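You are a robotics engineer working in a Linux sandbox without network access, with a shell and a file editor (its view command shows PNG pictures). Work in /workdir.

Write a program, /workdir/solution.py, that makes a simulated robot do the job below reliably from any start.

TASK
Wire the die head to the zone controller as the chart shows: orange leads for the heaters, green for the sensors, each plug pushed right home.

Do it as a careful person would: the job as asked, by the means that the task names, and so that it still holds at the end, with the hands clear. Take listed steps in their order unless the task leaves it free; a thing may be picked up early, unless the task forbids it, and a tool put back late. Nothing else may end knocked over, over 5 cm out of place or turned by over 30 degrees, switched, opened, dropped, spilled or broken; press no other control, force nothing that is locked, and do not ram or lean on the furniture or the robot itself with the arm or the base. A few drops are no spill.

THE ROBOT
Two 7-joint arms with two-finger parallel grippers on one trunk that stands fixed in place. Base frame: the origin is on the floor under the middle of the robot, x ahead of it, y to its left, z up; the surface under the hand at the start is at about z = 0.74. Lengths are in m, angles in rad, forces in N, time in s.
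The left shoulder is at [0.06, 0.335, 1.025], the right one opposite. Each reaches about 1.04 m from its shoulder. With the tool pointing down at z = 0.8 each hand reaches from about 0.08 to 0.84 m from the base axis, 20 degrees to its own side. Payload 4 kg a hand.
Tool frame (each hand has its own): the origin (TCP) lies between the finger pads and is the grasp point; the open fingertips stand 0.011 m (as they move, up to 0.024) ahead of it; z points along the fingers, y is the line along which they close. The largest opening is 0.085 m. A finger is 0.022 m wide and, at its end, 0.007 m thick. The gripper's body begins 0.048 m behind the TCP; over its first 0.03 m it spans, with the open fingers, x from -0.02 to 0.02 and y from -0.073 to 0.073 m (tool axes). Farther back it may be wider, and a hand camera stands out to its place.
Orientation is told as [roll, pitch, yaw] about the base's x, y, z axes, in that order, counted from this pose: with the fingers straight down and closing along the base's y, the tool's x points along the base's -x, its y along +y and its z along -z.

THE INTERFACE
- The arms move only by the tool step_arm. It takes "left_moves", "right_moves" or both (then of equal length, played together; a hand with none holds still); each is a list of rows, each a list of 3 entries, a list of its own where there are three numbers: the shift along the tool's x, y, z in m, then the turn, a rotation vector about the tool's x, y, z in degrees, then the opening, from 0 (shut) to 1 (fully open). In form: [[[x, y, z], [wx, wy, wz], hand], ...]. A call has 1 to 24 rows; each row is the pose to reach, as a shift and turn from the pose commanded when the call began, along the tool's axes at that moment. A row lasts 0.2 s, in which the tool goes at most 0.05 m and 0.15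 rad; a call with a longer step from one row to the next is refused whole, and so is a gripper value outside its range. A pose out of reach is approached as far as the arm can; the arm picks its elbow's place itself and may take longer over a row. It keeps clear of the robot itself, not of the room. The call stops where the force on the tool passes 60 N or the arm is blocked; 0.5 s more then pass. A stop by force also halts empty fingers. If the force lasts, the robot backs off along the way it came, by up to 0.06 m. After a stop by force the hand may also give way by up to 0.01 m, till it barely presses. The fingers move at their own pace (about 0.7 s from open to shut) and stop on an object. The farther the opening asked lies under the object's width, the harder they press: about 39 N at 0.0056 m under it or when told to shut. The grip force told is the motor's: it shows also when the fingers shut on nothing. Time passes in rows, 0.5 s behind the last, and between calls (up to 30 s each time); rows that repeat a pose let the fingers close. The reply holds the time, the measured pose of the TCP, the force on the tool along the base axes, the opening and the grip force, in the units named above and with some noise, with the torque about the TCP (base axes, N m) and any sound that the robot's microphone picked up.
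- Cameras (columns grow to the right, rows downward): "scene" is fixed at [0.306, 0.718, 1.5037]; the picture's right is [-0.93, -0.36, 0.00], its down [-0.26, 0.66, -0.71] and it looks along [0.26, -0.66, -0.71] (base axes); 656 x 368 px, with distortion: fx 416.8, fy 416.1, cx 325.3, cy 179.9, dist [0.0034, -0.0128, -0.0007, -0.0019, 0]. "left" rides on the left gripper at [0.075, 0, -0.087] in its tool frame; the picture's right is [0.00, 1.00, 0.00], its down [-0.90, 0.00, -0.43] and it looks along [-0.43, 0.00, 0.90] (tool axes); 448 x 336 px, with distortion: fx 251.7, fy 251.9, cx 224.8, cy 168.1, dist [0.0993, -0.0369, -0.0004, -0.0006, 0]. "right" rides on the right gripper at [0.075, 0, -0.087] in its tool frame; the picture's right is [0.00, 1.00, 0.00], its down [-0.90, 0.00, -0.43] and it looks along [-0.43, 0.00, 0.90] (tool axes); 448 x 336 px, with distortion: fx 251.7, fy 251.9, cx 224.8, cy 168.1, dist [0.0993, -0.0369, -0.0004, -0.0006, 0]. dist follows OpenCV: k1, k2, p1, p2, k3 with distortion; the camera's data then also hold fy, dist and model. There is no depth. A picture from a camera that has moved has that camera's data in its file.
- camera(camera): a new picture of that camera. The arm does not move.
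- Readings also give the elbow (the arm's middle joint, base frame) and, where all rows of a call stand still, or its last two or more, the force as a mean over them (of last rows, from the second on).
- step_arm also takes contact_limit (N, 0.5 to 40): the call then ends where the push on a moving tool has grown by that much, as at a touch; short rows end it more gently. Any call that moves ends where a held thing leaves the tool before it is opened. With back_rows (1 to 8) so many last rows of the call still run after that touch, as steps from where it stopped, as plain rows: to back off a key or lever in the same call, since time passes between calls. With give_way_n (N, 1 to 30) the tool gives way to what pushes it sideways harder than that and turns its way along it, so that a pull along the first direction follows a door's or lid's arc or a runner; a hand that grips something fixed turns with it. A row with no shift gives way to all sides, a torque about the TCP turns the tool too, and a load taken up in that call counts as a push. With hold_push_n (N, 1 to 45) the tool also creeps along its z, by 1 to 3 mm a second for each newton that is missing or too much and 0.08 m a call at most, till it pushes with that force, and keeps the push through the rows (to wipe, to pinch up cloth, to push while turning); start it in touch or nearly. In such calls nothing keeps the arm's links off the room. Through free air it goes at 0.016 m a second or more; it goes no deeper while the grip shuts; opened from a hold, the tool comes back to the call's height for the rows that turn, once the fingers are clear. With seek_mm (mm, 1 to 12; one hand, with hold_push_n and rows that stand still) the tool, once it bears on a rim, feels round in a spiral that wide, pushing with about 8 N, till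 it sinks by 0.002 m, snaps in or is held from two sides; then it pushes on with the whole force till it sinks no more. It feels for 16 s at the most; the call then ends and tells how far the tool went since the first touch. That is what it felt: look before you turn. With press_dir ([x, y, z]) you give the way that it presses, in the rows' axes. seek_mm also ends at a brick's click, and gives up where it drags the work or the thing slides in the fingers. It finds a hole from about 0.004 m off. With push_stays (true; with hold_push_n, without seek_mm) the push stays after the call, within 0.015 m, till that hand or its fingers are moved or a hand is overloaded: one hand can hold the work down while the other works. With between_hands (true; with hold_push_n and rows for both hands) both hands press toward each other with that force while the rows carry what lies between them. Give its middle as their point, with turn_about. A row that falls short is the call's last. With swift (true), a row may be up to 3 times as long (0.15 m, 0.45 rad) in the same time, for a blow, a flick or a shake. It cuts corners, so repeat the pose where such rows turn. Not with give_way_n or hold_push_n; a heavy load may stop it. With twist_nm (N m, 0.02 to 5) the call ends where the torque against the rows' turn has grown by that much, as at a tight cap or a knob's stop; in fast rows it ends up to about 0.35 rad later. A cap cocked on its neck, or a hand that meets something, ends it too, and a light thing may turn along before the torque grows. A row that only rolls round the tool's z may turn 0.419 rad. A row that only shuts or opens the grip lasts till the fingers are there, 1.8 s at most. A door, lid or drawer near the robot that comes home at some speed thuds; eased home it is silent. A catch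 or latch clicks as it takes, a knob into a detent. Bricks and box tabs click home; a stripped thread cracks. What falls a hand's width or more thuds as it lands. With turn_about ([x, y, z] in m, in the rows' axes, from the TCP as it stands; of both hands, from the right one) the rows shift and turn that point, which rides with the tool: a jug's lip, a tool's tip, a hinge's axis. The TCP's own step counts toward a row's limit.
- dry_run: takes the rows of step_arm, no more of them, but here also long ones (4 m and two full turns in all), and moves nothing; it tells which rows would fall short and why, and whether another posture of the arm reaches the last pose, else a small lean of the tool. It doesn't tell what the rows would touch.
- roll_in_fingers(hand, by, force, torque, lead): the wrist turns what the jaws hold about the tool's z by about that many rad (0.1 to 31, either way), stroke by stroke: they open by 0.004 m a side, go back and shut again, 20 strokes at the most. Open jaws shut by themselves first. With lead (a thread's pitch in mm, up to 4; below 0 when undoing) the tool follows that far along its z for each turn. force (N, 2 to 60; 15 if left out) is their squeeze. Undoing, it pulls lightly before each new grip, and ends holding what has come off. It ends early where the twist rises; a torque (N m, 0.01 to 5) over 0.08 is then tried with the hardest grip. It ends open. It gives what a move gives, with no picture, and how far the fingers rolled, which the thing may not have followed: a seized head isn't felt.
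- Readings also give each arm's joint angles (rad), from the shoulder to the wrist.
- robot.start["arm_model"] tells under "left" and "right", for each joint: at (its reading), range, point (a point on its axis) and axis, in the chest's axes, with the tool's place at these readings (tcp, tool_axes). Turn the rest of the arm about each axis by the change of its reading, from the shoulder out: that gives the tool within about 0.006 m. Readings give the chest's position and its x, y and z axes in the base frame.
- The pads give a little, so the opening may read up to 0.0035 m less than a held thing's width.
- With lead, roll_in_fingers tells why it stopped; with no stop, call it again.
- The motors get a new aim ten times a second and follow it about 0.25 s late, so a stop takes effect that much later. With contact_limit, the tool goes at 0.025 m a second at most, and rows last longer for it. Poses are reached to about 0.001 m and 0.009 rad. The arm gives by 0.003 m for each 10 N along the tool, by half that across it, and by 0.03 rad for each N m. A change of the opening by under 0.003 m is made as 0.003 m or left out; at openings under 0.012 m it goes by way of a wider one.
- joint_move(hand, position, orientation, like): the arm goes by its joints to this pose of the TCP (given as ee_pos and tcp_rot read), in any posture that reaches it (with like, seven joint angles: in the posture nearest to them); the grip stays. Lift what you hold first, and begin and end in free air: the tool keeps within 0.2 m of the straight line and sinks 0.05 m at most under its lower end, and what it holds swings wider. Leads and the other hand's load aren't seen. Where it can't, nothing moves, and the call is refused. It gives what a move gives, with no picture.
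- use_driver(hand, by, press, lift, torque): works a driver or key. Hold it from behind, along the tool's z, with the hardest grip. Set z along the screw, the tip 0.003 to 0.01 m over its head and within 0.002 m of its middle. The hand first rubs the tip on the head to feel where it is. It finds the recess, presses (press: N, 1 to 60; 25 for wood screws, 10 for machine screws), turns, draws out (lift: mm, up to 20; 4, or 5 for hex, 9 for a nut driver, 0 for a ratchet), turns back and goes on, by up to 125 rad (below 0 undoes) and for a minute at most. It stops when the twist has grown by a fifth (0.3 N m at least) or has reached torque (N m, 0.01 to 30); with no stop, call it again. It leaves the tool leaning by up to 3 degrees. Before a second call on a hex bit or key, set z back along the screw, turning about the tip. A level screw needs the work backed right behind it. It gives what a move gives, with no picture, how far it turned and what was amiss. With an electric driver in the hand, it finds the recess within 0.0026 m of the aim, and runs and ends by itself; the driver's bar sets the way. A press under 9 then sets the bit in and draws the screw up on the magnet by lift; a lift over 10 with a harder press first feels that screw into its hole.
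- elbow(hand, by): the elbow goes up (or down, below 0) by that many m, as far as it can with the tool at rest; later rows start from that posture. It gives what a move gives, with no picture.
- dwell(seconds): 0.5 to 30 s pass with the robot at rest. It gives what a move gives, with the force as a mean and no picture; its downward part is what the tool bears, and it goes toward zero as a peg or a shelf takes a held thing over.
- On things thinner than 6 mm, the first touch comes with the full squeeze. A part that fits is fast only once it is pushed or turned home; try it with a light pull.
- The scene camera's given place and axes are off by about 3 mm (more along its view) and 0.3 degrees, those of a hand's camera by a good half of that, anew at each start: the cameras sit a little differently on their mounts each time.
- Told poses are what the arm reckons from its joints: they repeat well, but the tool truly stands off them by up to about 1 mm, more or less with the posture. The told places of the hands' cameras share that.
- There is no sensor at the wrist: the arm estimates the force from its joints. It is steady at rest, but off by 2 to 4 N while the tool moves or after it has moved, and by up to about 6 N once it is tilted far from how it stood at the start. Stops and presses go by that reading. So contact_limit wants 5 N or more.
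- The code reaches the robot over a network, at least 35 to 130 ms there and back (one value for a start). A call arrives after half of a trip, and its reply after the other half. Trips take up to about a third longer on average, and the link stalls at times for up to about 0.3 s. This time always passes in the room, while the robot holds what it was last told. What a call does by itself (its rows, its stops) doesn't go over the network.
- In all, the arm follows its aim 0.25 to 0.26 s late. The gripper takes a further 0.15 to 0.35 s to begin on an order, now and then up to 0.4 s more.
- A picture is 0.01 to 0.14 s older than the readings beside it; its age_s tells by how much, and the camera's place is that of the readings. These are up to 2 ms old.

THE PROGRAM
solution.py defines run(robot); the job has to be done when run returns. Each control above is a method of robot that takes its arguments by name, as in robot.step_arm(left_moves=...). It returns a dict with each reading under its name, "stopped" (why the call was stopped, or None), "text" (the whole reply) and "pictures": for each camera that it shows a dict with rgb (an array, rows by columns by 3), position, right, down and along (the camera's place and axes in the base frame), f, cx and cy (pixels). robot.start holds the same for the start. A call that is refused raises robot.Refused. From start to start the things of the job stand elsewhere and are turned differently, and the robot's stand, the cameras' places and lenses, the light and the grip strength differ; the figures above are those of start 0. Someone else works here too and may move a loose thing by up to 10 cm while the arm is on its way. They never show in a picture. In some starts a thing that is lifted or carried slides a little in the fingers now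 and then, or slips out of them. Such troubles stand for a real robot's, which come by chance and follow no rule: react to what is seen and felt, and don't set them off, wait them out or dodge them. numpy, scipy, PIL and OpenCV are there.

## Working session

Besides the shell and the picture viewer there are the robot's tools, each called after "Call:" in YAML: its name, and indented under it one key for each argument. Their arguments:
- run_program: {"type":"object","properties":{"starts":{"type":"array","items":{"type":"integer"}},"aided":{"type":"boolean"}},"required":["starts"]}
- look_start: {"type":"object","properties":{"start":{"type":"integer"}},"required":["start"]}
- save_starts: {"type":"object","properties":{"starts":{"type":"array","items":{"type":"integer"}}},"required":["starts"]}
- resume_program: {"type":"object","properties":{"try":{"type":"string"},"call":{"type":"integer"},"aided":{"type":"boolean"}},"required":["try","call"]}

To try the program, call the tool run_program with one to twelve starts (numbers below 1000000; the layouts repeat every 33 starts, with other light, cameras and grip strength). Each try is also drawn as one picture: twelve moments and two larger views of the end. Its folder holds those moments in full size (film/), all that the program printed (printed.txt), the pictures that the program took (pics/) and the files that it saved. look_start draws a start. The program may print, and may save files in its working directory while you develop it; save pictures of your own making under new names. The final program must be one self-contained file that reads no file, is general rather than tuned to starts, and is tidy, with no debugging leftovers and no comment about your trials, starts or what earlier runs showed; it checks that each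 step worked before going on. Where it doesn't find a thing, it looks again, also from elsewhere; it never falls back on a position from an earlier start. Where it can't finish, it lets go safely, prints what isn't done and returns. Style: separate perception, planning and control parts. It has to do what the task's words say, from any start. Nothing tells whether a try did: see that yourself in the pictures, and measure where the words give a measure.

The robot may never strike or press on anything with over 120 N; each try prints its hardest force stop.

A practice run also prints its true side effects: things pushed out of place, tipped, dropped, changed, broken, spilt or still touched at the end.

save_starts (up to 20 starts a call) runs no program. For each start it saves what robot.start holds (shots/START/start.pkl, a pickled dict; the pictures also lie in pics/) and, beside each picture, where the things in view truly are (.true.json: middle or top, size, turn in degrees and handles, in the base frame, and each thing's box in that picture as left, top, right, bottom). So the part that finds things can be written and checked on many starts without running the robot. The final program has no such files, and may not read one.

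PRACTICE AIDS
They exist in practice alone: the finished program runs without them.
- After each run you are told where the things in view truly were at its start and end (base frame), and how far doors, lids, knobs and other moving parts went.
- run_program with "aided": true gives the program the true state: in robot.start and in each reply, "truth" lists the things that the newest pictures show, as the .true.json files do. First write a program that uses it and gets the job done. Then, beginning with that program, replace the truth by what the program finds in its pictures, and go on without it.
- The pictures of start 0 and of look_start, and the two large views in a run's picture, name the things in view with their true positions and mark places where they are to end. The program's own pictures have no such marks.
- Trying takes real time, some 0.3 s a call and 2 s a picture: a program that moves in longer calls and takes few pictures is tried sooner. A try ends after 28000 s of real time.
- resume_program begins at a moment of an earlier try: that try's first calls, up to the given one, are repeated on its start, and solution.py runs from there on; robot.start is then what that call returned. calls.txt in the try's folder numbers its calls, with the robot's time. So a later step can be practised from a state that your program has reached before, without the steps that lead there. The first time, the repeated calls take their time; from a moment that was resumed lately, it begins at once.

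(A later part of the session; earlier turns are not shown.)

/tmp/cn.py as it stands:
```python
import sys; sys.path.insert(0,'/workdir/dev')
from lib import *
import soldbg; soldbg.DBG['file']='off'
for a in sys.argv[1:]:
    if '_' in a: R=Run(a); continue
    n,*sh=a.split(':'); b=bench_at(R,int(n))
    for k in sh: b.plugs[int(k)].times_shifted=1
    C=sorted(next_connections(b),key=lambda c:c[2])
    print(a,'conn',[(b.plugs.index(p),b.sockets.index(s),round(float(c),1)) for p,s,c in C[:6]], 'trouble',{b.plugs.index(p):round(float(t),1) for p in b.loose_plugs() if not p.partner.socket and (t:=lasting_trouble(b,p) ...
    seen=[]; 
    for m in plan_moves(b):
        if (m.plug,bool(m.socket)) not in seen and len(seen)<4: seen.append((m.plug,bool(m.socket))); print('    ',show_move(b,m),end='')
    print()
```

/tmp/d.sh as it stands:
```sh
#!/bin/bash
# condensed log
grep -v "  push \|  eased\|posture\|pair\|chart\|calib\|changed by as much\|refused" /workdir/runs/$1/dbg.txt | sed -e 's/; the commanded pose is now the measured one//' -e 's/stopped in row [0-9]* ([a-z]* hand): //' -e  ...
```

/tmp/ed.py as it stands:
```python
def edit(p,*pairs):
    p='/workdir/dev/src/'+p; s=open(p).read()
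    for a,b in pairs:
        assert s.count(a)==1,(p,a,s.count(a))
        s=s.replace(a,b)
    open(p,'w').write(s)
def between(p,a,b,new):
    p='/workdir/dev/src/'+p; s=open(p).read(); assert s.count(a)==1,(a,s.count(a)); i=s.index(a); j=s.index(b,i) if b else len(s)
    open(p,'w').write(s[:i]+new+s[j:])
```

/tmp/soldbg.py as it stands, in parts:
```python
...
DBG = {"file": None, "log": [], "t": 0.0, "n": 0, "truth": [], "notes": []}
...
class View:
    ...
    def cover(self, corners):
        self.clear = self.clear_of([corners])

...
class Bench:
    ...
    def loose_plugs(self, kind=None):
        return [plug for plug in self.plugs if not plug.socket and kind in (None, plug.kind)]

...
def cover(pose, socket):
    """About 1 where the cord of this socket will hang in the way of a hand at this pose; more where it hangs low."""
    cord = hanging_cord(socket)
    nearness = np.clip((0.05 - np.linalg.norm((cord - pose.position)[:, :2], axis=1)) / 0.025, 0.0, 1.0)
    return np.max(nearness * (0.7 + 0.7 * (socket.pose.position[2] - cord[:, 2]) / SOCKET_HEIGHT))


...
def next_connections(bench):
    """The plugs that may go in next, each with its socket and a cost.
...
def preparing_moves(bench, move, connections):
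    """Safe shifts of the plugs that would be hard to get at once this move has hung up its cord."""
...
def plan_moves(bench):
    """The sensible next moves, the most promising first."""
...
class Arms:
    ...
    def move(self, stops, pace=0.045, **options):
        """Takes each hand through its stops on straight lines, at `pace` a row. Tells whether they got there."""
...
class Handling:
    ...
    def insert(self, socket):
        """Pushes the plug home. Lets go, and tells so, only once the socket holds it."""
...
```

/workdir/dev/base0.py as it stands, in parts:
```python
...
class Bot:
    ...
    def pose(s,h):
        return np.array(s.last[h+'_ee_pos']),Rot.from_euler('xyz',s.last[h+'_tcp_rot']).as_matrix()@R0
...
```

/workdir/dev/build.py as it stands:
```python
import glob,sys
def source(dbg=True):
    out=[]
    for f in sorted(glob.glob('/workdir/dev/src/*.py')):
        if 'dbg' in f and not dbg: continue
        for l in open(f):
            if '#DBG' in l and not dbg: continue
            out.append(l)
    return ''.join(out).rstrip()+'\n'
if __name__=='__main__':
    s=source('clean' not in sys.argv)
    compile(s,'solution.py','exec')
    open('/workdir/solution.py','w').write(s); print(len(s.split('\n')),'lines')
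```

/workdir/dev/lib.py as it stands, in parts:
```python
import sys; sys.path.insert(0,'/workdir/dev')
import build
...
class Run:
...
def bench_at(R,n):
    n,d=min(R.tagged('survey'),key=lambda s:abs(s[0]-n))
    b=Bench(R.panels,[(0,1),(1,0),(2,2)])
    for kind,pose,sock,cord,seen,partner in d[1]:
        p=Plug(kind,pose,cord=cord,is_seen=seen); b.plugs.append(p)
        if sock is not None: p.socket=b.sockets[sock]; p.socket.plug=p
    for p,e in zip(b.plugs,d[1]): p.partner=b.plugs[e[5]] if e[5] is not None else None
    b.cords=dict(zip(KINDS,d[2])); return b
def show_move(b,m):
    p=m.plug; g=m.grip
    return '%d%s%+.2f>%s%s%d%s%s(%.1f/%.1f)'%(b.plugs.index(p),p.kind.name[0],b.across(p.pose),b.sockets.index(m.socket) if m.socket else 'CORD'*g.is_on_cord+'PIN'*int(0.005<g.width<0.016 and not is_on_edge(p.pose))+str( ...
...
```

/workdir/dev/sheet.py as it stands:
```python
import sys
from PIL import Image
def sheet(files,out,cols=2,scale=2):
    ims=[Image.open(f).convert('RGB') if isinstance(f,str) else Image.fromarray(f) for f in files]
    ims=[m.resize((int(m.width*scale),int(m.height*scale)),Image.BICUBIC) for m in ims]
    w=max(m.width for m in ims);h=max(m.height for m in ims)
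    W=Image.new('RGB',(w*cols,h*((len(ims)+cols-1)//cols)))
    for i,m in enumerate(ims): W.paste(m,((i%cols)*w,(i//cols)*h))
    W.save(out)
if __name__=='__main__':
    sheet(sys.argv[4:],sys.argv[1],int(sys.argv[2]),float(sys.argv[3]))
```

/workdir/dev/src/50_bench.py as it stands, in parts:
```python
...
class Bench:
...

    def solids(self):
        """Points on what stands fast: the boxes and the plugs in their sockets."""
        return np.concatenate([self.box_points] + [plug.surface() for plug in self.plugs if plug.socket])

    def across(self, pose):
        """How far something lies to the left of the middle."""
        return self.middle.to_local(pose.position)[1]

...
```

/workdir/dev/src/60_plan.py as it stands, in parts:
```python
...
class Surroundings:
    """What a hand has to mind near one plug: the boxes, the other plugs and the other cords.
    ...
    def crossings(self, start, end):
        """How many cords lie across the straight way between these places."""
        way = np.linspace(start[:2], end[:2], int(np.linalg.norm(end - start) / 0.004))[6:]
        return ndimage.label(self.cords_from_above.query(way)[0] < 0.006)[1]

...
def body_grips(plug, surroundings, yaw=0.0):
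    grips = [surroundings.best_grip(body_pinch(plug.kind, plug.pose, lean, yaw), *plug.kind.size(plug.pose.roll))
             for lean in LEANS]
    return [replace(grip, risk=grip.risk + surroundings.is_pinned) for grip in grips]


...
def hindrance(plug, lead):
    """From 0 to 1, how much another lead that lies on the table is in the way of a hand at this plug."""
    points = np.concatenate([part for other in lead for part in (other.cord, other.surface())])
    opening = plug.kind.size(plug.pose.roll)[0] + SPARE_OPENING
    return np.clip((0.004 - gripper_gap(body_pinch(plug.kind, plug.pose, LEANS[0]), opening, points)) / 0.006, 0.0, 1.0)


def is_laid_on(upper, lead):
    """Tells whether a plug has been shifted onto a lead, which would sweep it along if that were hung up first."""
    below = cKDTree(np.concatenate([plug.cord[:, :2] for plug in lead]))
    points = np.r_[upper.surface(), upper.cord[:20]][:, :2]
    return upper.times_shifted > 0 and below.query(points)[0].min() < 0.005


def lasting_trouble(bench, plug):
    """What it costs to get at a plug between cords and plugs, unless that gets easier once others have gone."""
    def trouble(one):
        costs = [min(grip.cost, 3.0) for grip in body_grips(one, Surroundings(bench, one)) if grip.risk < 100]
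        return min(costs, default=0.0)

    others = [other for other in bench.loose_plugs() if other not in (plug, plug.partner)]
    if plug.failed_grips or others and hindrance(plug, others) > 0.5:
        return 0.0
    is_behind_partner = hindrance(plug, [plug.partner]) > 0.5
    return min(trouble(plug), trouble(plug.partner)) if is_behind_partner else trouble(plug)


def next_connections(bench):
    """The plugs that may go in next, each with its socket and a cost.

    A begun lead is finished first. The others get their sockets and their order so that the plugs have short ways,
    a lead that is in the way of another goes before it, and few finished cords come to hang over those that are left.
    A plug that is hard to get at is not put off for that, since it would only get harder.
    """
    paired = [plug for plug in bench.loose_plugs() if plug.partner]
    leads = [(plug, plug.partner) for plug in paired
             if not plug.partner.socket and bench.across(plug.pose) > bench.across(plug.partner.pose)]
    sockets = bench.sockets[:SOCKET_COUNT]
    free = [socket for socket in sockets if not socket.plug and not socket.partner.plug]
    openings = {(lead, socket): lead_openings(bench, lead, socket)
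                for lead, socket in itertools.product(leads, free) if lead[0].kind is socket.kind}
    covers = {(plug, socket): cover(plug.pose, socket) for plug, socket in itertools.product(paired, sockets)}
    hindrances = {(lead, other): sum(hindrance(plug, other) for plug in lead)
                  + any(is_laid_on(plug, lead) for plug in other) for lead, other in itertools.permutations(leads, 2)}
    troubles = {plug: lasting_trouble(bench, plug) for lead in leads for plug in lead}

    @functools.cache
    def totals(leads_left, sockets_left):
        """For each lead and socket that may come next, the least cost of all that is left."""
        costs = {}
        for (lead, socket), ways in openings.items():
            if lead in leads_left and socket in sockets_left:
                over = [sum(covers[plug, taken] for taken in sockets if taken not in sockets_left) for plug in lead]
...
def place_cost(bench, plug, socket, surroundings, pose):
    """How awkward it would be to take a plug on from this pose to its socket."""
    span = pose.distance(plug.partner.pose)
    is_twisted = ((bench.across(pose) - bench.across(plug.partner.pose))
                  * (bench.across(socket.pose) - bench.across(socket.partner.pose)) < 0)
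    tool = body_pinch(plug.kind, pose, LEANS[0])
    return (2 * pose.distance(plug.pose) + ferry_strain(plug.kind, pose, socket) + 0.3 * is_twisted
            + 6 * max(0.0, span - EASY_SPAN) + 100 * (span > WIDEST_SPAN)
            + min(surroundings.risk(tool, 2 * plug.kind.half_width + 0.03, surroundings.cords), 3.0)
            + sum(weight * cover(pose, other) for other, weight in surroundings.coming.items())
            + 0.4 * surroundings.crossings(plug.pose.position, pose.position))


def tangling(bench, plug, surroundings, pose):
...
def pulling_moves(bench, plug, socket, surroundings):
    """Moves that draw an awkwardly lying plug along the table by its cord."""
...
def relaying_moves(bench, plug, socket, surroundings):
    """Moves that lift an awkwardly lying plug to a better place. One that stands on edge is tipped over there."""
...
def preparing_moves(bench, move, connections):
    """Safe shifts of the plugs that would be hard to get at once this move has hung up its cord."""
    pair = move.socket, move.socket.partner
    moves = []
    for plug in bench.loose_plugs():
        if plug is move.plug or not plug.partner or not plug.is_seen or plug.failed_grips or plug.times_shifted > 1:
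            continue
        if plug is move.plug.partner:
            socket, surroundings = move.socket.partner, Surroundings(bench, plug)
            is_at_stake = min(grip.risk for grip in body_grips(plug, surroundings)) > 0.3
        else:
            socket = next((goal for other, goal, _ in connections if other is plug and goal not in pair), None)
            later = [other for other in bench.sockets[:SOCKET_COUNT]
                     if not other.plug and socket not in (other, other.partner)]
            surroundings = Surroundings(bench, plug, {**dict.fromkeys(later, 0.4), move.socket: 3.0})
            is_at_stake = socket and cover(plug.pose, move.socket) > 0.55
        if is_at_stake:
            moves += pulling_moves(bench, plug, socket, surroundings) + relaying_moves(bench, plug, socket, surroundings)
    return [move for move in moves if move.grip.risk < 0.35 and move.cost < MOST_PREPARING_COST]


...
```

View /workdir/v/a.png

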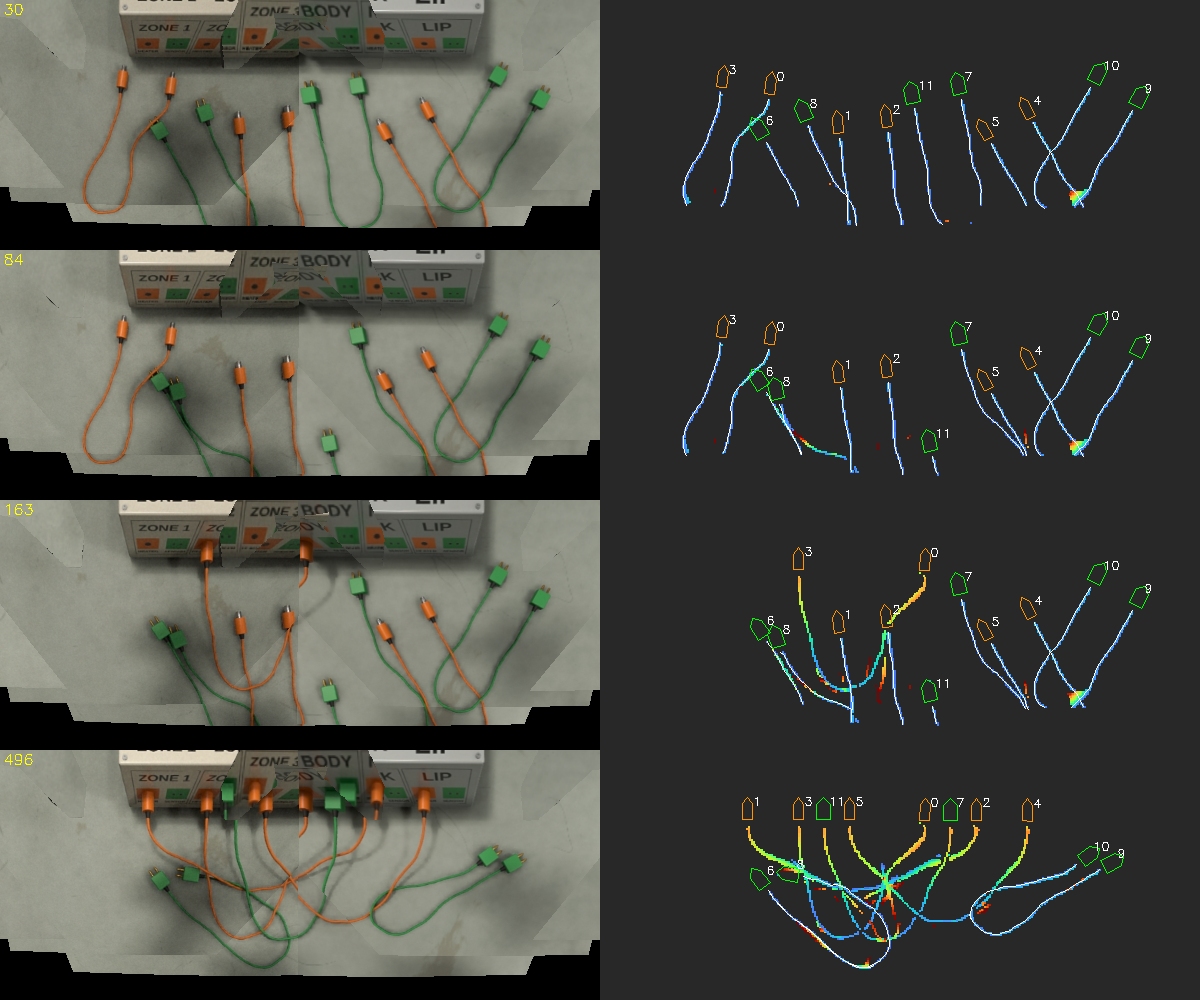

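```bash
cd /workdir; cat > /tmp/pp.py <<'E'
import sys; sys.path.insert(0,'/workdir/dev')
from lib import *
import soldbg; soldbg.DBG['file']='off'
soldbg.MOST_PREPARING_COST=9
R=Run(sys.argv[1])
for a in sys.argv[2:]:
    n,*sh=a.split(':'); b=bench_at(R,int(n))
    for k in sh: b.plugs[int(k)].times_shifted=1
    C=sorted(next_connections(b),key=lambda c:c[2])
    m=[m for m in plan_moves(b) if m.socket][0]
    print(a,show_move(b,m),{b.plugs.index(p):round(float(cover(p.pose,m.socket)),2) for p in b.loose_plugs()})
    seen=set()
    for x in sorted(preparing_moves(b,m,C),key=lambda m:m.cost):
        k=(x.plug,x.grip.is_on_cord)
        if k not in seen: seen.add(k); print('   ',show_move(b,x))
E
python3 /tmp/pp.py 021_start110 84:8:11 124:8:11 163:8:11 190:8:11:7 227:8:11:7 253:8:11:7:2
```

```text
84:8:11 0h+0.23>6l12(0.0/0.5) {0: 0.0, 1: 0.13, 2: 0.16, 3: 0.0, 4: 0.0, 5: 0.0, 6: 0.0, 7: 0.0, 8: 0.0, 9: 0.0, 10: 0.0, 11: 0.0}
124:8:11 3h+0.32>2l12(0.0/-7.0) {1: 0.15, 2: 0.14, 3: 0.0, 4: 0.0, 5: 0.0, 6: 0.0, 7: 0.0, 8: 0.0, 9: 0.0, 10: 0.0, 11: 0.0}
163:8:11 2h+0.02>8r12e-30,-25(0.3/0.5) {1: 1.32, 2: 1.01, 4: 0.0, 5: 0.0, 6: 0.0, 7: 0.92, 8: 0.13, 9: 0.0, 10: 0.0, 11: 0.0}
    7s-0.11>[-0.26 -0.15]l12(0.0/2.0)
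    7s-0.11>CORD[-0.29 -0.16]l3(0.0/2.1)
190:8:11:7 2h+0.02>8r12e0,45(0.3/0.6) {1: 1.32, 2: 1.01, 4: 0.0, 5: 0.0, 6: 0.0, 7: 0.0, 8: 0.14, 9: 0.0, 10: 0.0, 11: 0.0}
227:8:11:7 2h+0.02>8r12e0,-45(1.2/-2.8) {2: 0.97, 4: 0.0, 5: 0.0, 6: 0.0, 7: 0.0, 8: 0.4, 9: 0.0, 10: 0.0, 11: 0.0}
253:8:11:7:2 2h-0.01>8r12(0.0/-6.9) {2: 0.0, 4: 0.0, 5: 0.0, 6: 0.0, 7: 0.0, 8: 0.39, 9: 0.0, 10: 0.0, 11: 0.0}
```

```bash
cd /workdir; python3 /tmp/res.py 021_start110 882 9; grep -n "^88[0-3] \|^87[0-9] " runs/021_start110/calls.txt | cut -c1-120
```

```text
2087 lines
resume at 882
870:870 1549.3 s step_arm
871:871 1550.5 s step_arm
872:872 1555.9 s step_arm
873:873 1557.6 s step_arm
874:874 1559.8 s step_arm
875:875 1559.8 s camera
876:876 1559.9 s camera
877:877 1562.2 s step_arm
878:878 1562.3 s camera
879:879 1562.3 s camera
880:880 1564.8 s step_arm
881:881 1564.9 s camera
882:882 1565.0 s camera
883:883 1570.3 s dry_run
```

Call:
resume_program:
  try: "021_start110"
  call: 882
  aided: true

```text
start 110: the program ran to its end; ended at 1962 s after 237 calls; force stops 0; side effects: none; picture: runs/022_start110/film.png
truly, at the start (base frame, m): orange heater lead middle [0.481, 0.327, 0.744]; orange heater plug middle [0.622, 0.321, 0.749], turned -98.0 degrees; orange heater plug middle [0.61, 0.234, 0.749], turned -98.0 degrees; green sensor lead middle [0.416, 0.149, 0.743]; green sensor plug middle [0.532, 0.255, 0.747], turned -60.0 degrees; green sensor plug middle [0.564, 0.174, 0.747], turned -70.0 degrees; orange heater lead middle [0.4, 0.05, 0.743]; orange heater plug middle [0.541, 0.112, 0.749], turned -83.0 degrees; orange heater plug middle [0.552, 0.025, 0.749], turned -83.0 degrees; green sensor lead middle [0.458, -0.092, 0.743]; green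 sensor plug middle [0.595, -0.021, 0.747], turned -79.0 degrees; green sensor plug middle [0.611, -0.106, 0.747], turned -79.0 degrees; orange heater lead middle [0.42, -0.263, 0.743]; orange heater plug middle [0.529, -0.153, 0.749], turned -62.0 degrees; orange heater plug middle [0.567, -0.229, 0.749], turned -63.0 degrees; green sensor lead middle [0.482, -0.319, 0.743]
truly, at the end (base frame, m): orange heater lead middle [0.551, 0.05, 0.799]; orange heater plug middle [0.651, 0.182, 0.79], turned -88.0 degrees; orange heater plug middle [0.652, -0.045, 0.79], turned -90.0 degrees; green sensor lead middle [0.523, 0.056, 0.765]; green sensor plug middle [0.652, 0.228, 0.79], turned -87.0 degrees; green sensor plug middle [0.496, -0.106, 0.755], turned 115.0 degrees; orange heater lead middle [0.559, 0.057, 0.767]; orange heater plug middle [0.65, 0.275, 0.79], turned -89.0 degrees; orange heater plug middle [0.652, -0.137, 0.79], turned -91.0 degrees; green sensor lead middle [0.527, -0.016, 0.766]; green sensor plug middle [0.652, 0.137, 0.79], turned -90.0 degrees; green sensor plug middle [0.652, -0.091, 0.79], turned -90.0 degrees; orange heater lead middle [0.53, -0.081, 0.765]; orange heater plug middle [0.652, 0.091, 0.79], turned -90.0 degrees; orange heater plug middle [0.652, -0.229, 0.79], turned -90.0 degrees; green sensor lead middle [0.486, -0.212, 0.753]
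Stopped: too many tries have failed
fails 6 shifts 3 extra pushes 0
Not done: sensor socket 3 of the controller is empty; sensor socket 2 of the die head is empty
```

```bash
cd /workdir; /tmp/d.sh 022_start110; python3 /tmp/mos.py 022_start110 9,60,120,230
```

```text
#9 moved 8 [-0.23 0.00] [-0.234 -0.00] 168 0.11 ROLLED -60 
#9 == plug 10 sensor [-0.176 -0.223] 4 -> [-0.189 -0.27 ] right lean 0 entry [0. 0.] PIN risk 1.30 cost -2.18
#12 aim 0.12 0.5 2 [168.7 125.3 43.2] yaw -2 tilt 90
#18 shut 0.0035
#21 FAILED
#31 moved 8 [-0.234 -0.00] [-0.234 -0.00] 169 0.11 ROLLED -60 
#31 moved 10 [-0.17 -0.223 ] [-0.17 -0.223 ] 5 0.10 ROLLED 30 
#31 == plug 8 sensor [-0.234 -0.002] 169 -> [-0.242 0.056] left lean 12 entry [-30. -25.] risk 1.88 cost 0.91
#34 aim 0.26 1.4 3 ROLLED -60 [1.4 0.8 1.2] yaw -1 tilt 90
#40 shut 0.014
#60 moved 8 [-0.25 0.06] [-0.25 0.04] 139 0.11 ROLLED -75 
#60 moved 10 [-0.17 -0.223 ] [-0.175 -0.223] 7 0.10 ROLLED 30 
#60 == plug 8 sensor [-0.259 0.048] 139 -> [-0.242 -0.124] right lean 12 entry [0. 0.] risk 0.00 cost -4.74
#63 aim 0.27 2.2 165 ROLLED -90 [2.2 0.7 0.7] yaw -4 tilt 90
#68 shut 0.014
#78 ~ step_arm None thud
#87 moved 8 [-0.25 -0.11] [-0.16 -0.10] 32 0.26 ROLLED 45 
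#87 moved 10 [-0.175 -0.223] [-0.17 -0.22] 8 0.10 ROLLED 30 
#87 == plug 8 sensor [-0.168 -0.104] 32 -> [-0.28 -0.096] left lean 3 entry [-30. 25.] CORD risk 0.30 cost -2.05
#90 cord aim -0.001
#96 shut 0.0027
#99 TUG [ 4.5 -1.4 1.7]
#100 TUG [ 5.8 -0.1 2.5]
#104 FAILED
#114 moved 8 [-0.16 -0.10] [-0.16 -0.10] 30 0.24 ROLLED 45 
#114 moved 10 [-0.17 -0.22] [-0.158 -0.19] 54 0.10 ROLLED 30 
#114 == plug 8 sensor [-0.169 -0.104] 30 -> [-0.32 -0.06] left lean 3 entry [-30. 25.] CORD risk 0.30 cost -2.09
#117 cord aim -0.001
#123 shut 0.002
#126 TUG [ 3.5 -0.7 0.6]
#127 TUG [ 4.8 -2.3 0.8]
#128 TUG [ 4.7 -3.2 1.1]
#132 FAILED
#142 moved 8 [-0.16 -0.10] [-0.16 -0.103 ] 24 0.318 ROLLED 45 
#142 moved 10 [-0.158 -0.19] [-0.14 -0.19] 61 0.08 ROLLED 30 
#142 == plug 8 sensor [-0.168 -0.103] 24 -> [-0.284 0.083] right lean 3 entry [-30. 45.] CORD risk 0.37 cost -1.55
#145 cord aim -0.002
#151 shut 0.002
#153 TUG [ 2.5 -2.2 2.2]
#154 TUG [ 3.6 -3.2 0.9]
#155 TUG [ 3.1 -2.3 1.4]
#159 FAILED
#169 moved 8 [-0.16 -0.103 ] [-0.16 -0.10] -12 0.34 
#169 moved 10 [-0.14 -0.19] [-0.151 -0.18] 48 0.07 ROLLED 30 
#169 == plug 8 sensor [-0.164 -0.102] -12 -> [-0.291 0.048] right lean 3 entry [-30. 25.] CORD risk 1.06 cost 0.46
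#172 cord aim -0.002
#178 shut 0.002
#181 TUG [ 3.6 -4.1 -0.6]
#182 TUG [ 4.9 -2.5 -2.3]
#183 TUG [ 3.4 -4.4 -2.5]
#187 FAILED
#197 moved 8 [-0.16 -0.10] [-0.16 -0.09] 56 0.30 ROLLED 75 
#197 moved 10 [-0.151 -0.18] [-0.15 -0.17] 41 0.12 
#197 == plug 10 sensor [-0.152 -0.173] 41 -> [-0.224 -0.15 ] right lean 0 entry [20. 0.] PIN risk 1.70 cost 0.89
#200 aim 0.11 0.1 1 [39. 66.1 8.2] yaw 176 tilt 95
#206 shut 0.004
#209 FAILED
#219 moved 8 [-0.16 -0.09] [-0.16 -0.09] 55 0.31 ROLLED 75 
#219 moved 10 [-0.15 -0.17] [-0.15 -0.17] 46 0.12 ROLLED 60 
#219 == plug 10 sensor [-0.155 -0.171] 46 -> [-0.187 -0.261] left lean 12 entry [0. 0.] risk 2.00 cost 1.68
#222 aim 0.3 1.9 7 ROLLED 60 [ 53.7 27. -44.9] yaw 162 tilt 96
#227 shut 0.014Traceback (most recent call last):
  File "/tmp/mos.py", line 11, in <module>
    im=mosaic([R.view(c) for c in cams[:6]],mid,step,x0=-0.35,x1=x1,yw=yw)
               ~~~~~~^^^
  File "/workdir/dev/lib.py", line 59, in view
    return mkview(dict(p,rgb=s.rgb(n)),c,s.state[n],s.mounts[c])
                             ~~~~~^^^
  File "/workdir/dev/lib.py", line 55, in rgb
    assert len(fs)==len(s.cams)
           ^^^^^^^^^^^^^^^^^^^^
AssertionError
```

View /workdir/v/a.png

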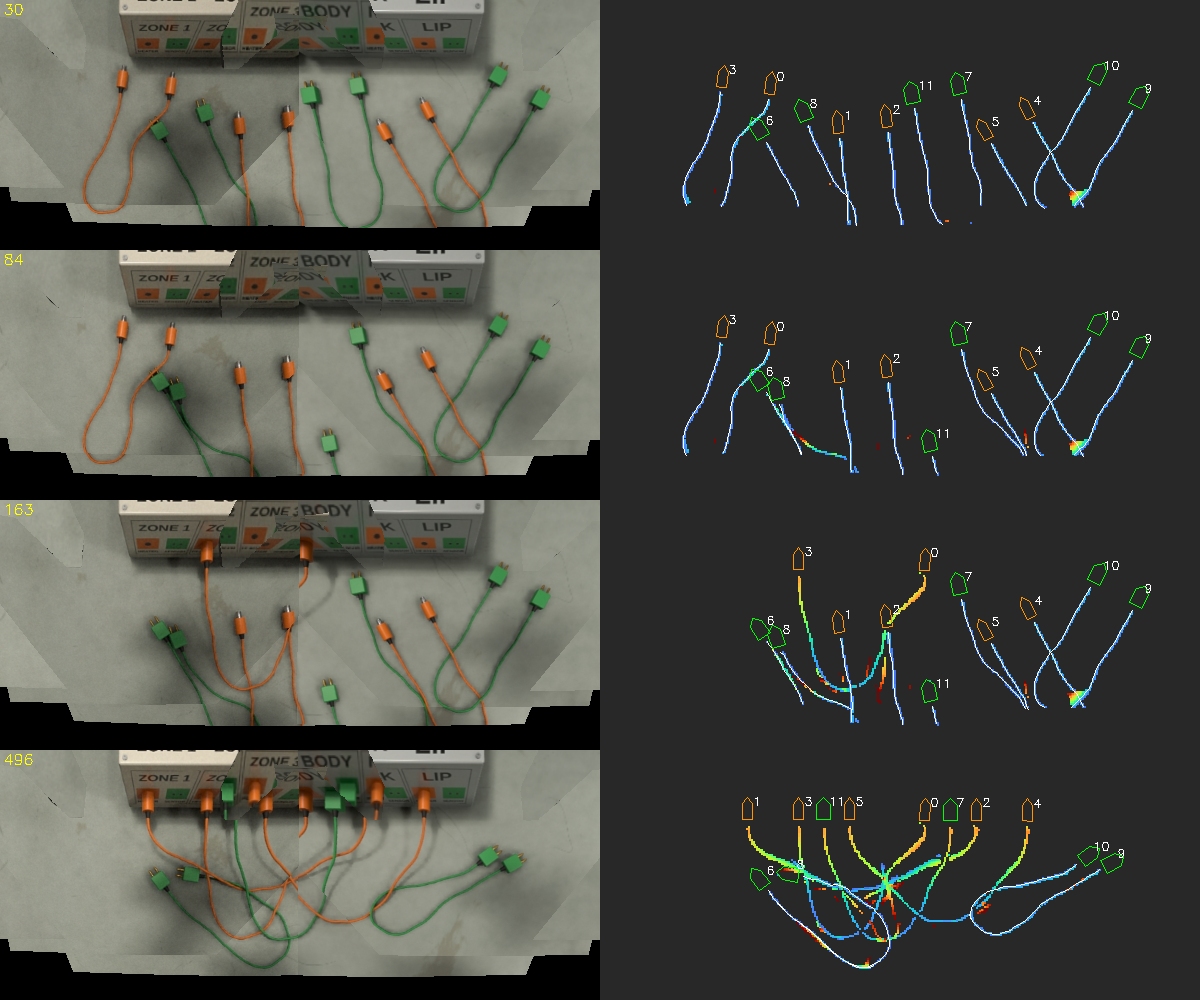

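```bash
cd /workdir; ls runs/022_start110/pics | grep png | sort -n | head -8; ls runs/022_start110/pics | grep -c png; python3 - <<'E'
import sys; sys.path.insert(0,'/workdir/dev')
from lib import *
R=Run('022_start110'); print(len(R.cams))
E
sed -i 's/        assert len(fs)==len(s.cams)/        fs=fs[-len(s.cams):]/' dev/lib.py; python3 /tmp/mos.py 022_start110 9,60,87,219
```

```text
942_right.png
944_left.png
945_right.png
947_left.png
948_right.png
950_left.png
951_right.png
954_right.png
64
63
```

View /workdir/v/a.png

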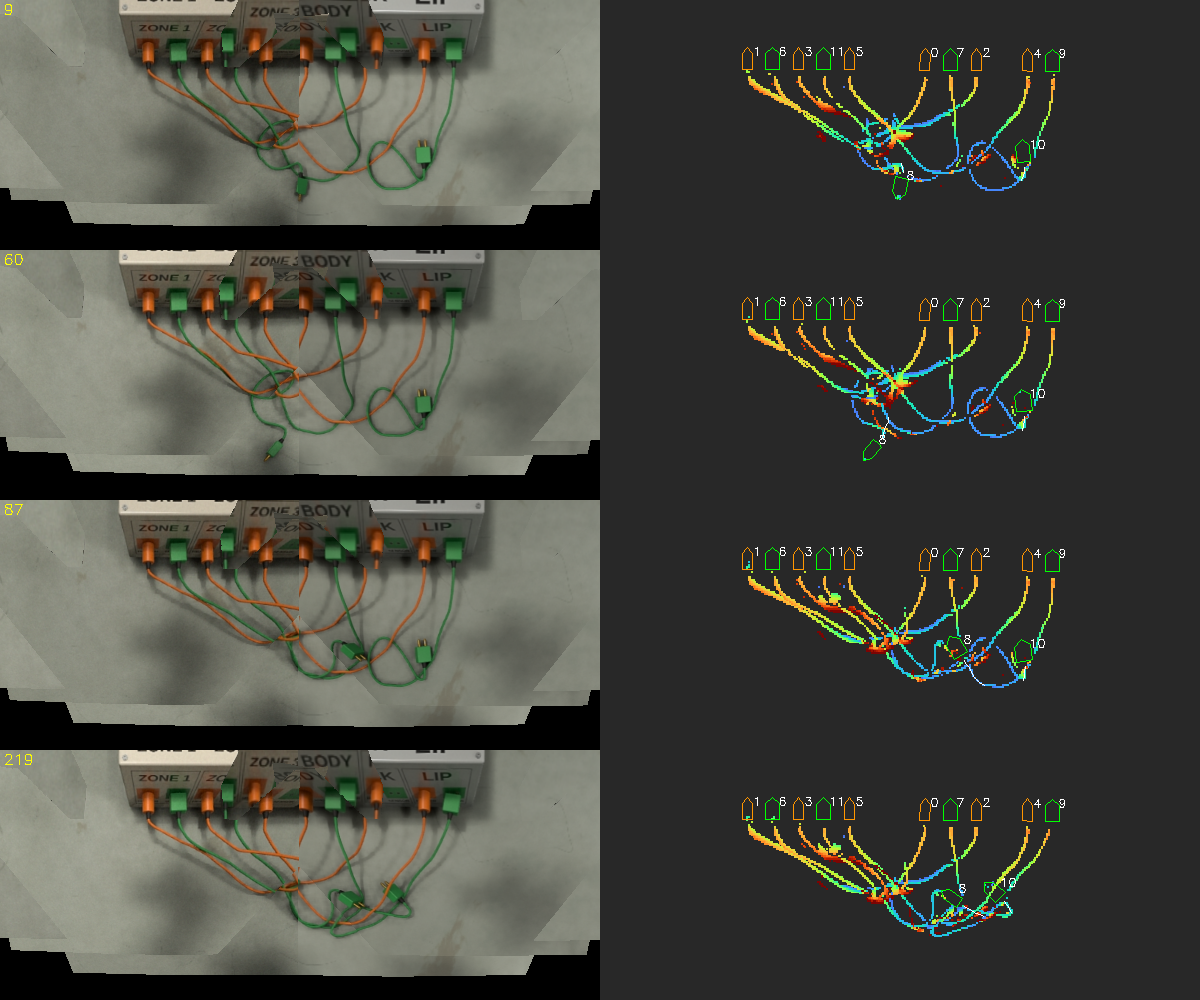

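```bash
cd /workdir; grep "== plug\|FAILED" runs/021_start74/dbg.txt | sed -e 's/== plug //' | cut -c1-130 | head -24; python3 /tmp/mos.py 021_start74 30,54,216,290
```

```text
[56 #30] 2 heater [-0.073  0.125] 5 -> [-0.287  0.221] right lean 3 entry [0. 0.] CORD risk 0.00 cost 2.53
[100 #54] 8 sensor [-0.164 -0.094] 0 -> 7 left lean 12 entry [0. 0.]  risk 0.00 cost 0.63
[160 #97] 11 sensor [-0.164 -0.007] 0 -> 3 left lean 22 entry [0. 0.]  risk 0.00 cost -6.96
[219 #138] 3 heater [-0.102 -0.154] -15 -> 4 left lean 12 entry [0. 0.]  risk 0.00 cost 0.98
[279 #177] 1 heater [-0.124 -0.237] -52 -> 10 right lean 12 entry [0. 0.]  risk 0.00 cost -6.58
[332 #216] 9 sensor [-0.071  0.258] 9 -> 1 right lean 12 entry [0. 0.]  risk 0.00 cost 0.55
[388 #256] 10 sensor [-0.063  0.17 ] 18 -> [-0.282  0.133] right lean 3 entry [0. 0.] CORD risk 0.00 cost -5.70
[427 #280] 10 sensor [-0.166  0.149] 25 -> 9 right lean 12 entry [0. 0.]  risk 0.00 cost -6.97
[491 #318] 0 heater [-0.067  0.04 ] -8 -> 8 right lean 12 entry [0. 0.]  risk 0.22 cost 0.95
[552 #357] 2 heater [-0.055  0.139] 21 -> [-0.245  0.067] left lean 3 entry [ 0. 25.] CORD risk 0.23 cost -3.64
[586 #375] FAILED
[594 #385] 2 heater [-0.055  0.138] 18 -> [-0.273  0.062] left lean 22 entry [0. 0.] CORD risk 0.22 cost -2.67
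[625 #401] FAILED
[633 #411] 2 heater [-0.06   0.139] 21 -> 0 right lean 33 entry [-15.   0.]  risk 1.97 cost 0.50
[676 #432] FAILED
[684 #442] 2 heater [-0.074  0.134] 27 -> 0 right lean 22 entry [0. 0.]  risk 1.00 cost -1.74
[727 #463] FAILED
[736 #473] 2 heater [-0.071  0.135] 27 -> [-0.275 -0.003] left lean 3 entry [ 0. 25.] CORD risk 0.23 cost -1.38
[779 #499] 2 heater [-0.121  0.1  ] 30 -> 0 left lean 12 entry [0. 0.]  risk 2.00 cost 0.29
[823 #519] FAILED
[831 #529] 2 heater [-0.104  0.112] -9 -> 0 left lean 12 entry [0. 0.]  risk 2.00 cost 0.44
[896 #575] 6 sensor [-0.093 -0.321] -18 -> 11 right lean 12 entry [0. 0.]  risk 0.00 cost 0.83
[948 #614] 7 sensor [-0.119 -0.403] -18 -> 5 right lean 12 entry [0. 0.]  risk 0.00 cost -6.67
[1019 #656] 4 heater [0.038 0.363] 8 -> [-0.12   0.341] left lean 3 entry [0. 0.] CORD risk 0.00 cost 2.04
```

View /workdir/v/a.png

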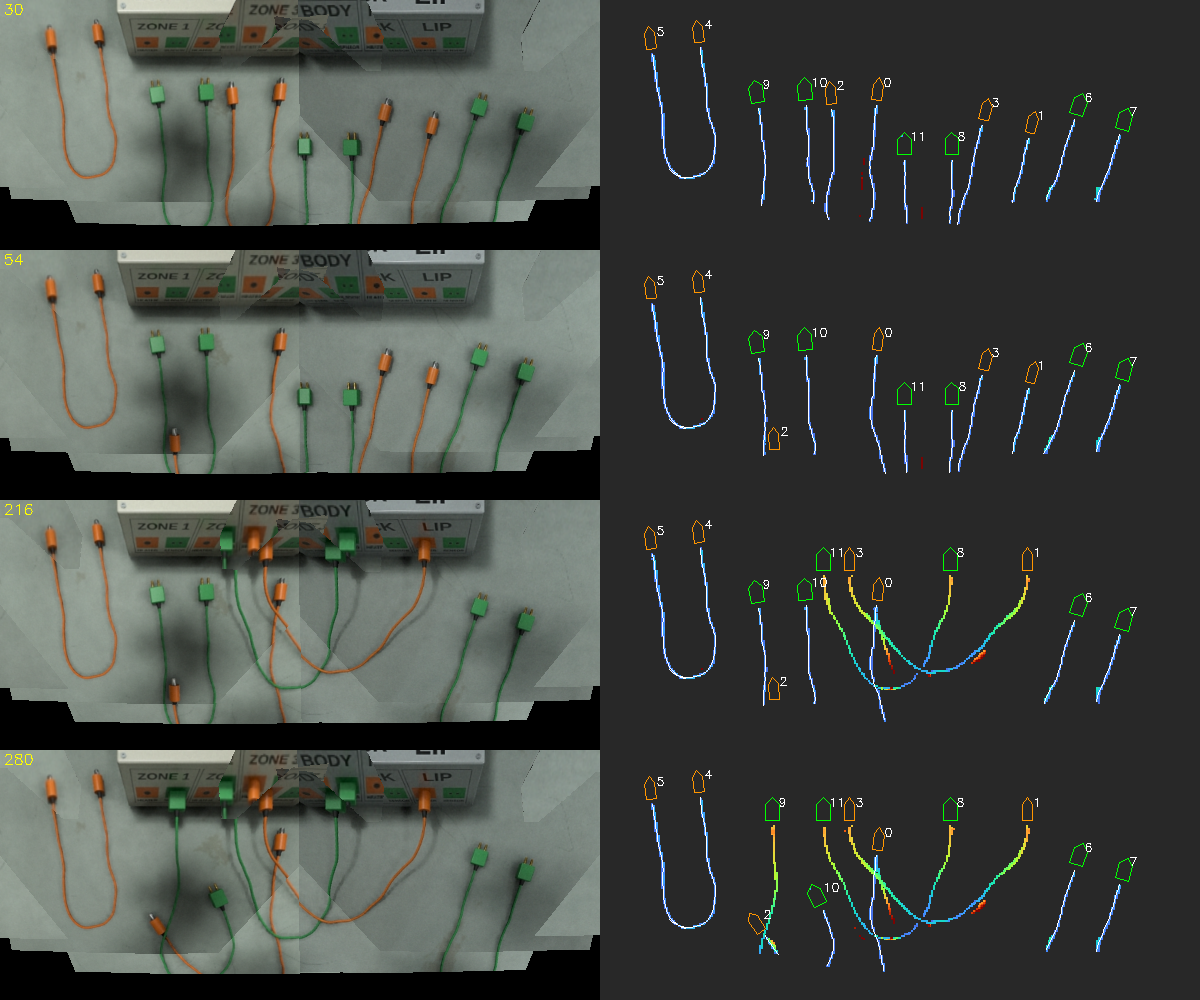

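```bash
cd /workdir; python3 - <<'E'
import sys; sys.path.insert(0,'/tmp')
from ed import *
between('60_plan.py','def is_laid_on(upper, lead):','def next_connections','''def is_in_loop(pose, lead):
    """Tells whether a pose lies on a lead or within its loop, from where that lead would sweep a plug along."""
    outline = cv2.convexHull(np.concatenate([plug.cord[:, :2] for plug in lead]).astype(np.float32))
    return cv2.pointPolygonTest(outline, pose.position[:2], True) > -0.012


def lasting_trouble(bench, plug):
    """What it costs to get at a plug between cords and plugs, unless that gets easier once others have gone."""
    def trouble(one):
        costs = [min(grip.cost, 3.0) for grip in body_grips(one, Surroundings(bench, one)) if grip.risk < 100]
        return min(costs, default=0.0)

    others = [other for other in bench.loose_plugs() if other not in (plug, plug.partner)]
    if plug.failed_grips or others and hindrance(plug, others) > 0.0:
        return 0.0
    is_behind_partner = hindrance(plug, [plug.partner]) > 0.0
    return min(trouble(plug), trouble(plug.partner)) if is_behind_partner else trouble(plug)


''')
edit('60_plan.py',
('''    paired = [plug for plug in bench.loose_plugs() if plug.partner]
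    leads = [(plug, plug.partner) for plug in paired
             if not plug.partner.socket and bench.across(plug.pose) > bench.across(plug.partner.pose)]
''','''    paired, leads = [plug for plug in bench.loose_plugs() if plug.partner], bench.loose_leads()
'''),
('''                  + any(is_laid_on(plug, lead) for plug in other) for lead, other in itertools.permutations(leads, 2)}
''','''                  + any(plug.times_shifted and is_in_loop(plug.pose, lead) for plug in other)
                  for lead, other in itertools.permutations(leads, 2)}
'''),
('''            + 0.4 * surroundings.crossings(plug.pose.position, pose.position))
''','''            + 0.4 * surroundings.crossings(plug.pose.position, pose.position)
            + 0.6 * sum(is_in_loop(pose, lead) for lead in bench.loose_leads() if plug not in lead))
'''),
('''            is_at_stake = socket and cover(plug.pose, move.socket) > 0.55
        if is_at_stake:
            moves += pulling_moves(bench, plug, socket, surroundings) + relaying_moves(bench, plug, socket, surroundings)
''','''            is_at_stake = socket and (cover(plug.pose, move.socket) > 0.55 or blocks_partner(plug))
        for shifts in (pulling_moves, relaying_moves) if is_at_stake else ():
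            moves += shifts(bench, plug, socket, surroundings)
'''),
('''def lasting_trouble(bench, plug):''','''def blocks_partner(plug):
    """Tells whether the two loose plugs of a lead lie so close that a hand has room at neither."""
    return not plug.partner.socket and min(hindrance(plug, [plug.partner]), hindrance(plug.partner, [plug])) > 0.5


def lasting_trouble(bench, plug):'''))
edit('50_bench.py',('''    def solids(self):''','''    def loose_leads(self):
        """The two plugs of each lead that is not begun, the left one first."""
        return [(plug, plug.partner) for plug in self.loose_plugs()
                if plug.partner and not plug.partner.socket and self.across(plug.pose) > self.across(plug.partner.pose)]

    def solids(self):'''))
s=open('/tmp/cn.py').read()
s=s.replace("[(b.plugs.index(p),b.plugs.index(q)) for p in b.loose_plugs() for q in b.loose_plugs() if q not in(p,p.partner) and is_laid_on(p,[q])]","[(b.plugs.index(p),b.plugs.index(q[0])) for p in b.loose_plugs() for q in b.loose_leads() if p not in q and is_in_loop(p.pose,q)]")
open('/tmp/cn.py','w').write(s)
E
time python3 /tmp/cn.py 021_start74 30 54:2 138:2 216:2 021_start110 30 57:11 84:8:11 163:8:11;  python3 /tmp/pp.py 021_start110 84:8:11 124:8:11 163:8:11 190:8:11:7
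```

```text
30 conn [(8, 7, 0.0), (11, 3, 0.2), (2, 0, 1.5), (0, 8, 1.5), (10, 7, 2.7), (10, 3, 3.2)] trouble {} on []
     2h+0.12>[-0.12  0.06]l12(0.0/2.8)     8s-0.09>7l12(0.0/0.6)     11s-0.01>3l12(0.0/0.6)     2h+0.12>0l12(0.0/2.0)
54:2 conn [(8, 7, 0.0), (11, 3, 0.2), (10, 7, 3.6), (2, 0, 3.9), (10, 3, 4.1), (0, 8, 4.1)] trouble {} on [(2, 9)]
     8s-0.09>7l12(0.0/0.6)     11s-0.01>3l12(0.0/0.6)     10s+0.17>7r12(0.0/4.1)
138:2 conn [(1, 10, 0.0), (2, 0, 0.3), (3, 4, 0.4), (0, 8, 0.6), (9, 1, 1.9), (10, 9, 1.9)] trouble {10: 0.3} on [(2, 9)]
     3h-0.15>4l12(0.0/1.0)     1h-0.24>10r12(0.0/1.0)     0h+0.04>8r12(0.0/1.1)     2h+0.23>0r33e-15,0(1.3/6.2)
216:2 conn [(9, 1, 0.1), (10, 9, 0.1), (0, 8, 1.1), (2, 0, 1.4), (10, 1, 2.2), (0, 6, 2.5)] trouble {0: 0.5, 10: 0.3} on [(2, 9)]
     9s+0.26>1r12(0.0/0.6)     10s+0.17>9r22e-30,0(0.1/1.4)     0h+0.04>8r12e0,-25(0.2/2.0)
30 conn [(1, 2, 0.0), (2, 6, 0.0), (11, 3, 0.6), (7, 7, 0.6), (5, 2, 1.5), (8, 7, 2.0)] trouble {} on [(6, 3)]
     11s-0.02>[-0.26 -0.06]l12(0.0/1.5)     8s+0.17>[-0.19  0.21]r12(0.0/2.2)     1h+0.11>2l12(0.0/0.5)     2h+0.02>6r12(0.0/0.5)
57:11 conn [(1, 2, 0.0), (2, 6, 0.0), (8, 7, 2.6), (11, 3, 2.8), (8, 3, 3.0), (6, 1, 3.4)] trouble {} on [(5, 11), (6, 3)]
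     8s+0.17>[-0.19  0.21]r12(0.0/2.1)     1h+0.11>2l12(0.0/0.5)     2h+0.02>6r12(0.0/0.5)     8s+0.17>7r12(0.0/3.1)
84:8:11 conn [(0, 6, 0.0), (1, 2, 0.5), (0, 2, 0.5), (2, 6, 0.5), (11, 3, 2.1), (1, 0, 2.2)] trouble {6: 3.0, 8: 3.0} on [(5, 11), (6, 3)]
     0h+0.23>6l12(0.0/0.5)     1h+0.11>2l12(0.0/1.0)
163:8:11 conn [(2, 8, -0.6), (1, 0, 0.1), (11, 3, 2.0), (7, 7, 3.2), (7, 9, 3.9), (11, 1, 3.9)] trouble {2: 0.6, 6: 3.0, 8: 3.0} on [(5, 11)]
     6s+0.25>PIN[-0.08  0.3 ]l0(0.3/1.9)     7s-0.11>[-0.26 -0.15]l12(0.0/2.0)     2h+0.02>8r12e-30,-25(0.3/0.5)     1h+0.11>0l12(0.0/0.6)
84:8:11 0h+0.23>6l12(0.0/0.5) {0: 0.0, 1: 0.13, 2: 0.16, 3: 0.0, 4: 0.0, 5: 0.0, 6: 0.0, 7: 0.0, 8: 0.0, 9: 0.0, 10: 0.0, 11: 0.0}
124:8:11 3h+0.32>2l12(0.0/-7.0) {1: 0.15, 2: 0.14, 3: 0.0, 4: 0.0, 5: 0.0, 6: 0.0, 7: 0.0, 8: 0.0, 9: 0.0, 10: 0.0, 11: 0.0}
    8s+0.22>CORD[-0.24  0.05]r3(0.0/4.3)
163:8:11 2h+0.02>8r12e-30,-25(0.3/0.5) {1: 1.32, 2: 1.01, 4: 0.0, 5: 0.0, 6: 0.0, 7: 0.92, 8: 0.13, 9: 0.0, 10: 0.0, 11: 0.0}
    6s+0.25>PIN[-0.08  0.3 ]l0(0.3/1.9)
    7s-0.11>[-0.26 -0.15]l12(0.0/2.0)
    7s-0.11>CORD[-0.29 -0.16]l3(0.0/2.1)
    8s+0.22>CORD[-0.3   0.08]r3e0,45(0.3/3.8)
190:8:11:7 2h+0.02>8r12e0,45(0.3/0.6) {1: 1.32, 2: 1.01, 4: 0.0, 5: 0.0, 6: 0.0, 7: 0.0, 8: 0.14, 9: 0.0, 10: 0.0, 11: 0.0}
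    6s+0.25>PIN[-0.15  0.27]l0(0.3/1.9)
real	0m24.641s
user	0m24.711s
sys	0m0.072s
```

```bash
cd /workdir; python3 dev/build.py; rm -rf dev/src_023; cp -r dev/src dev/src_023; python3 -m pyflakes solution.py 2>&1 | head
```

```text
2096 lines
python3.13: No module named pyflakes
```

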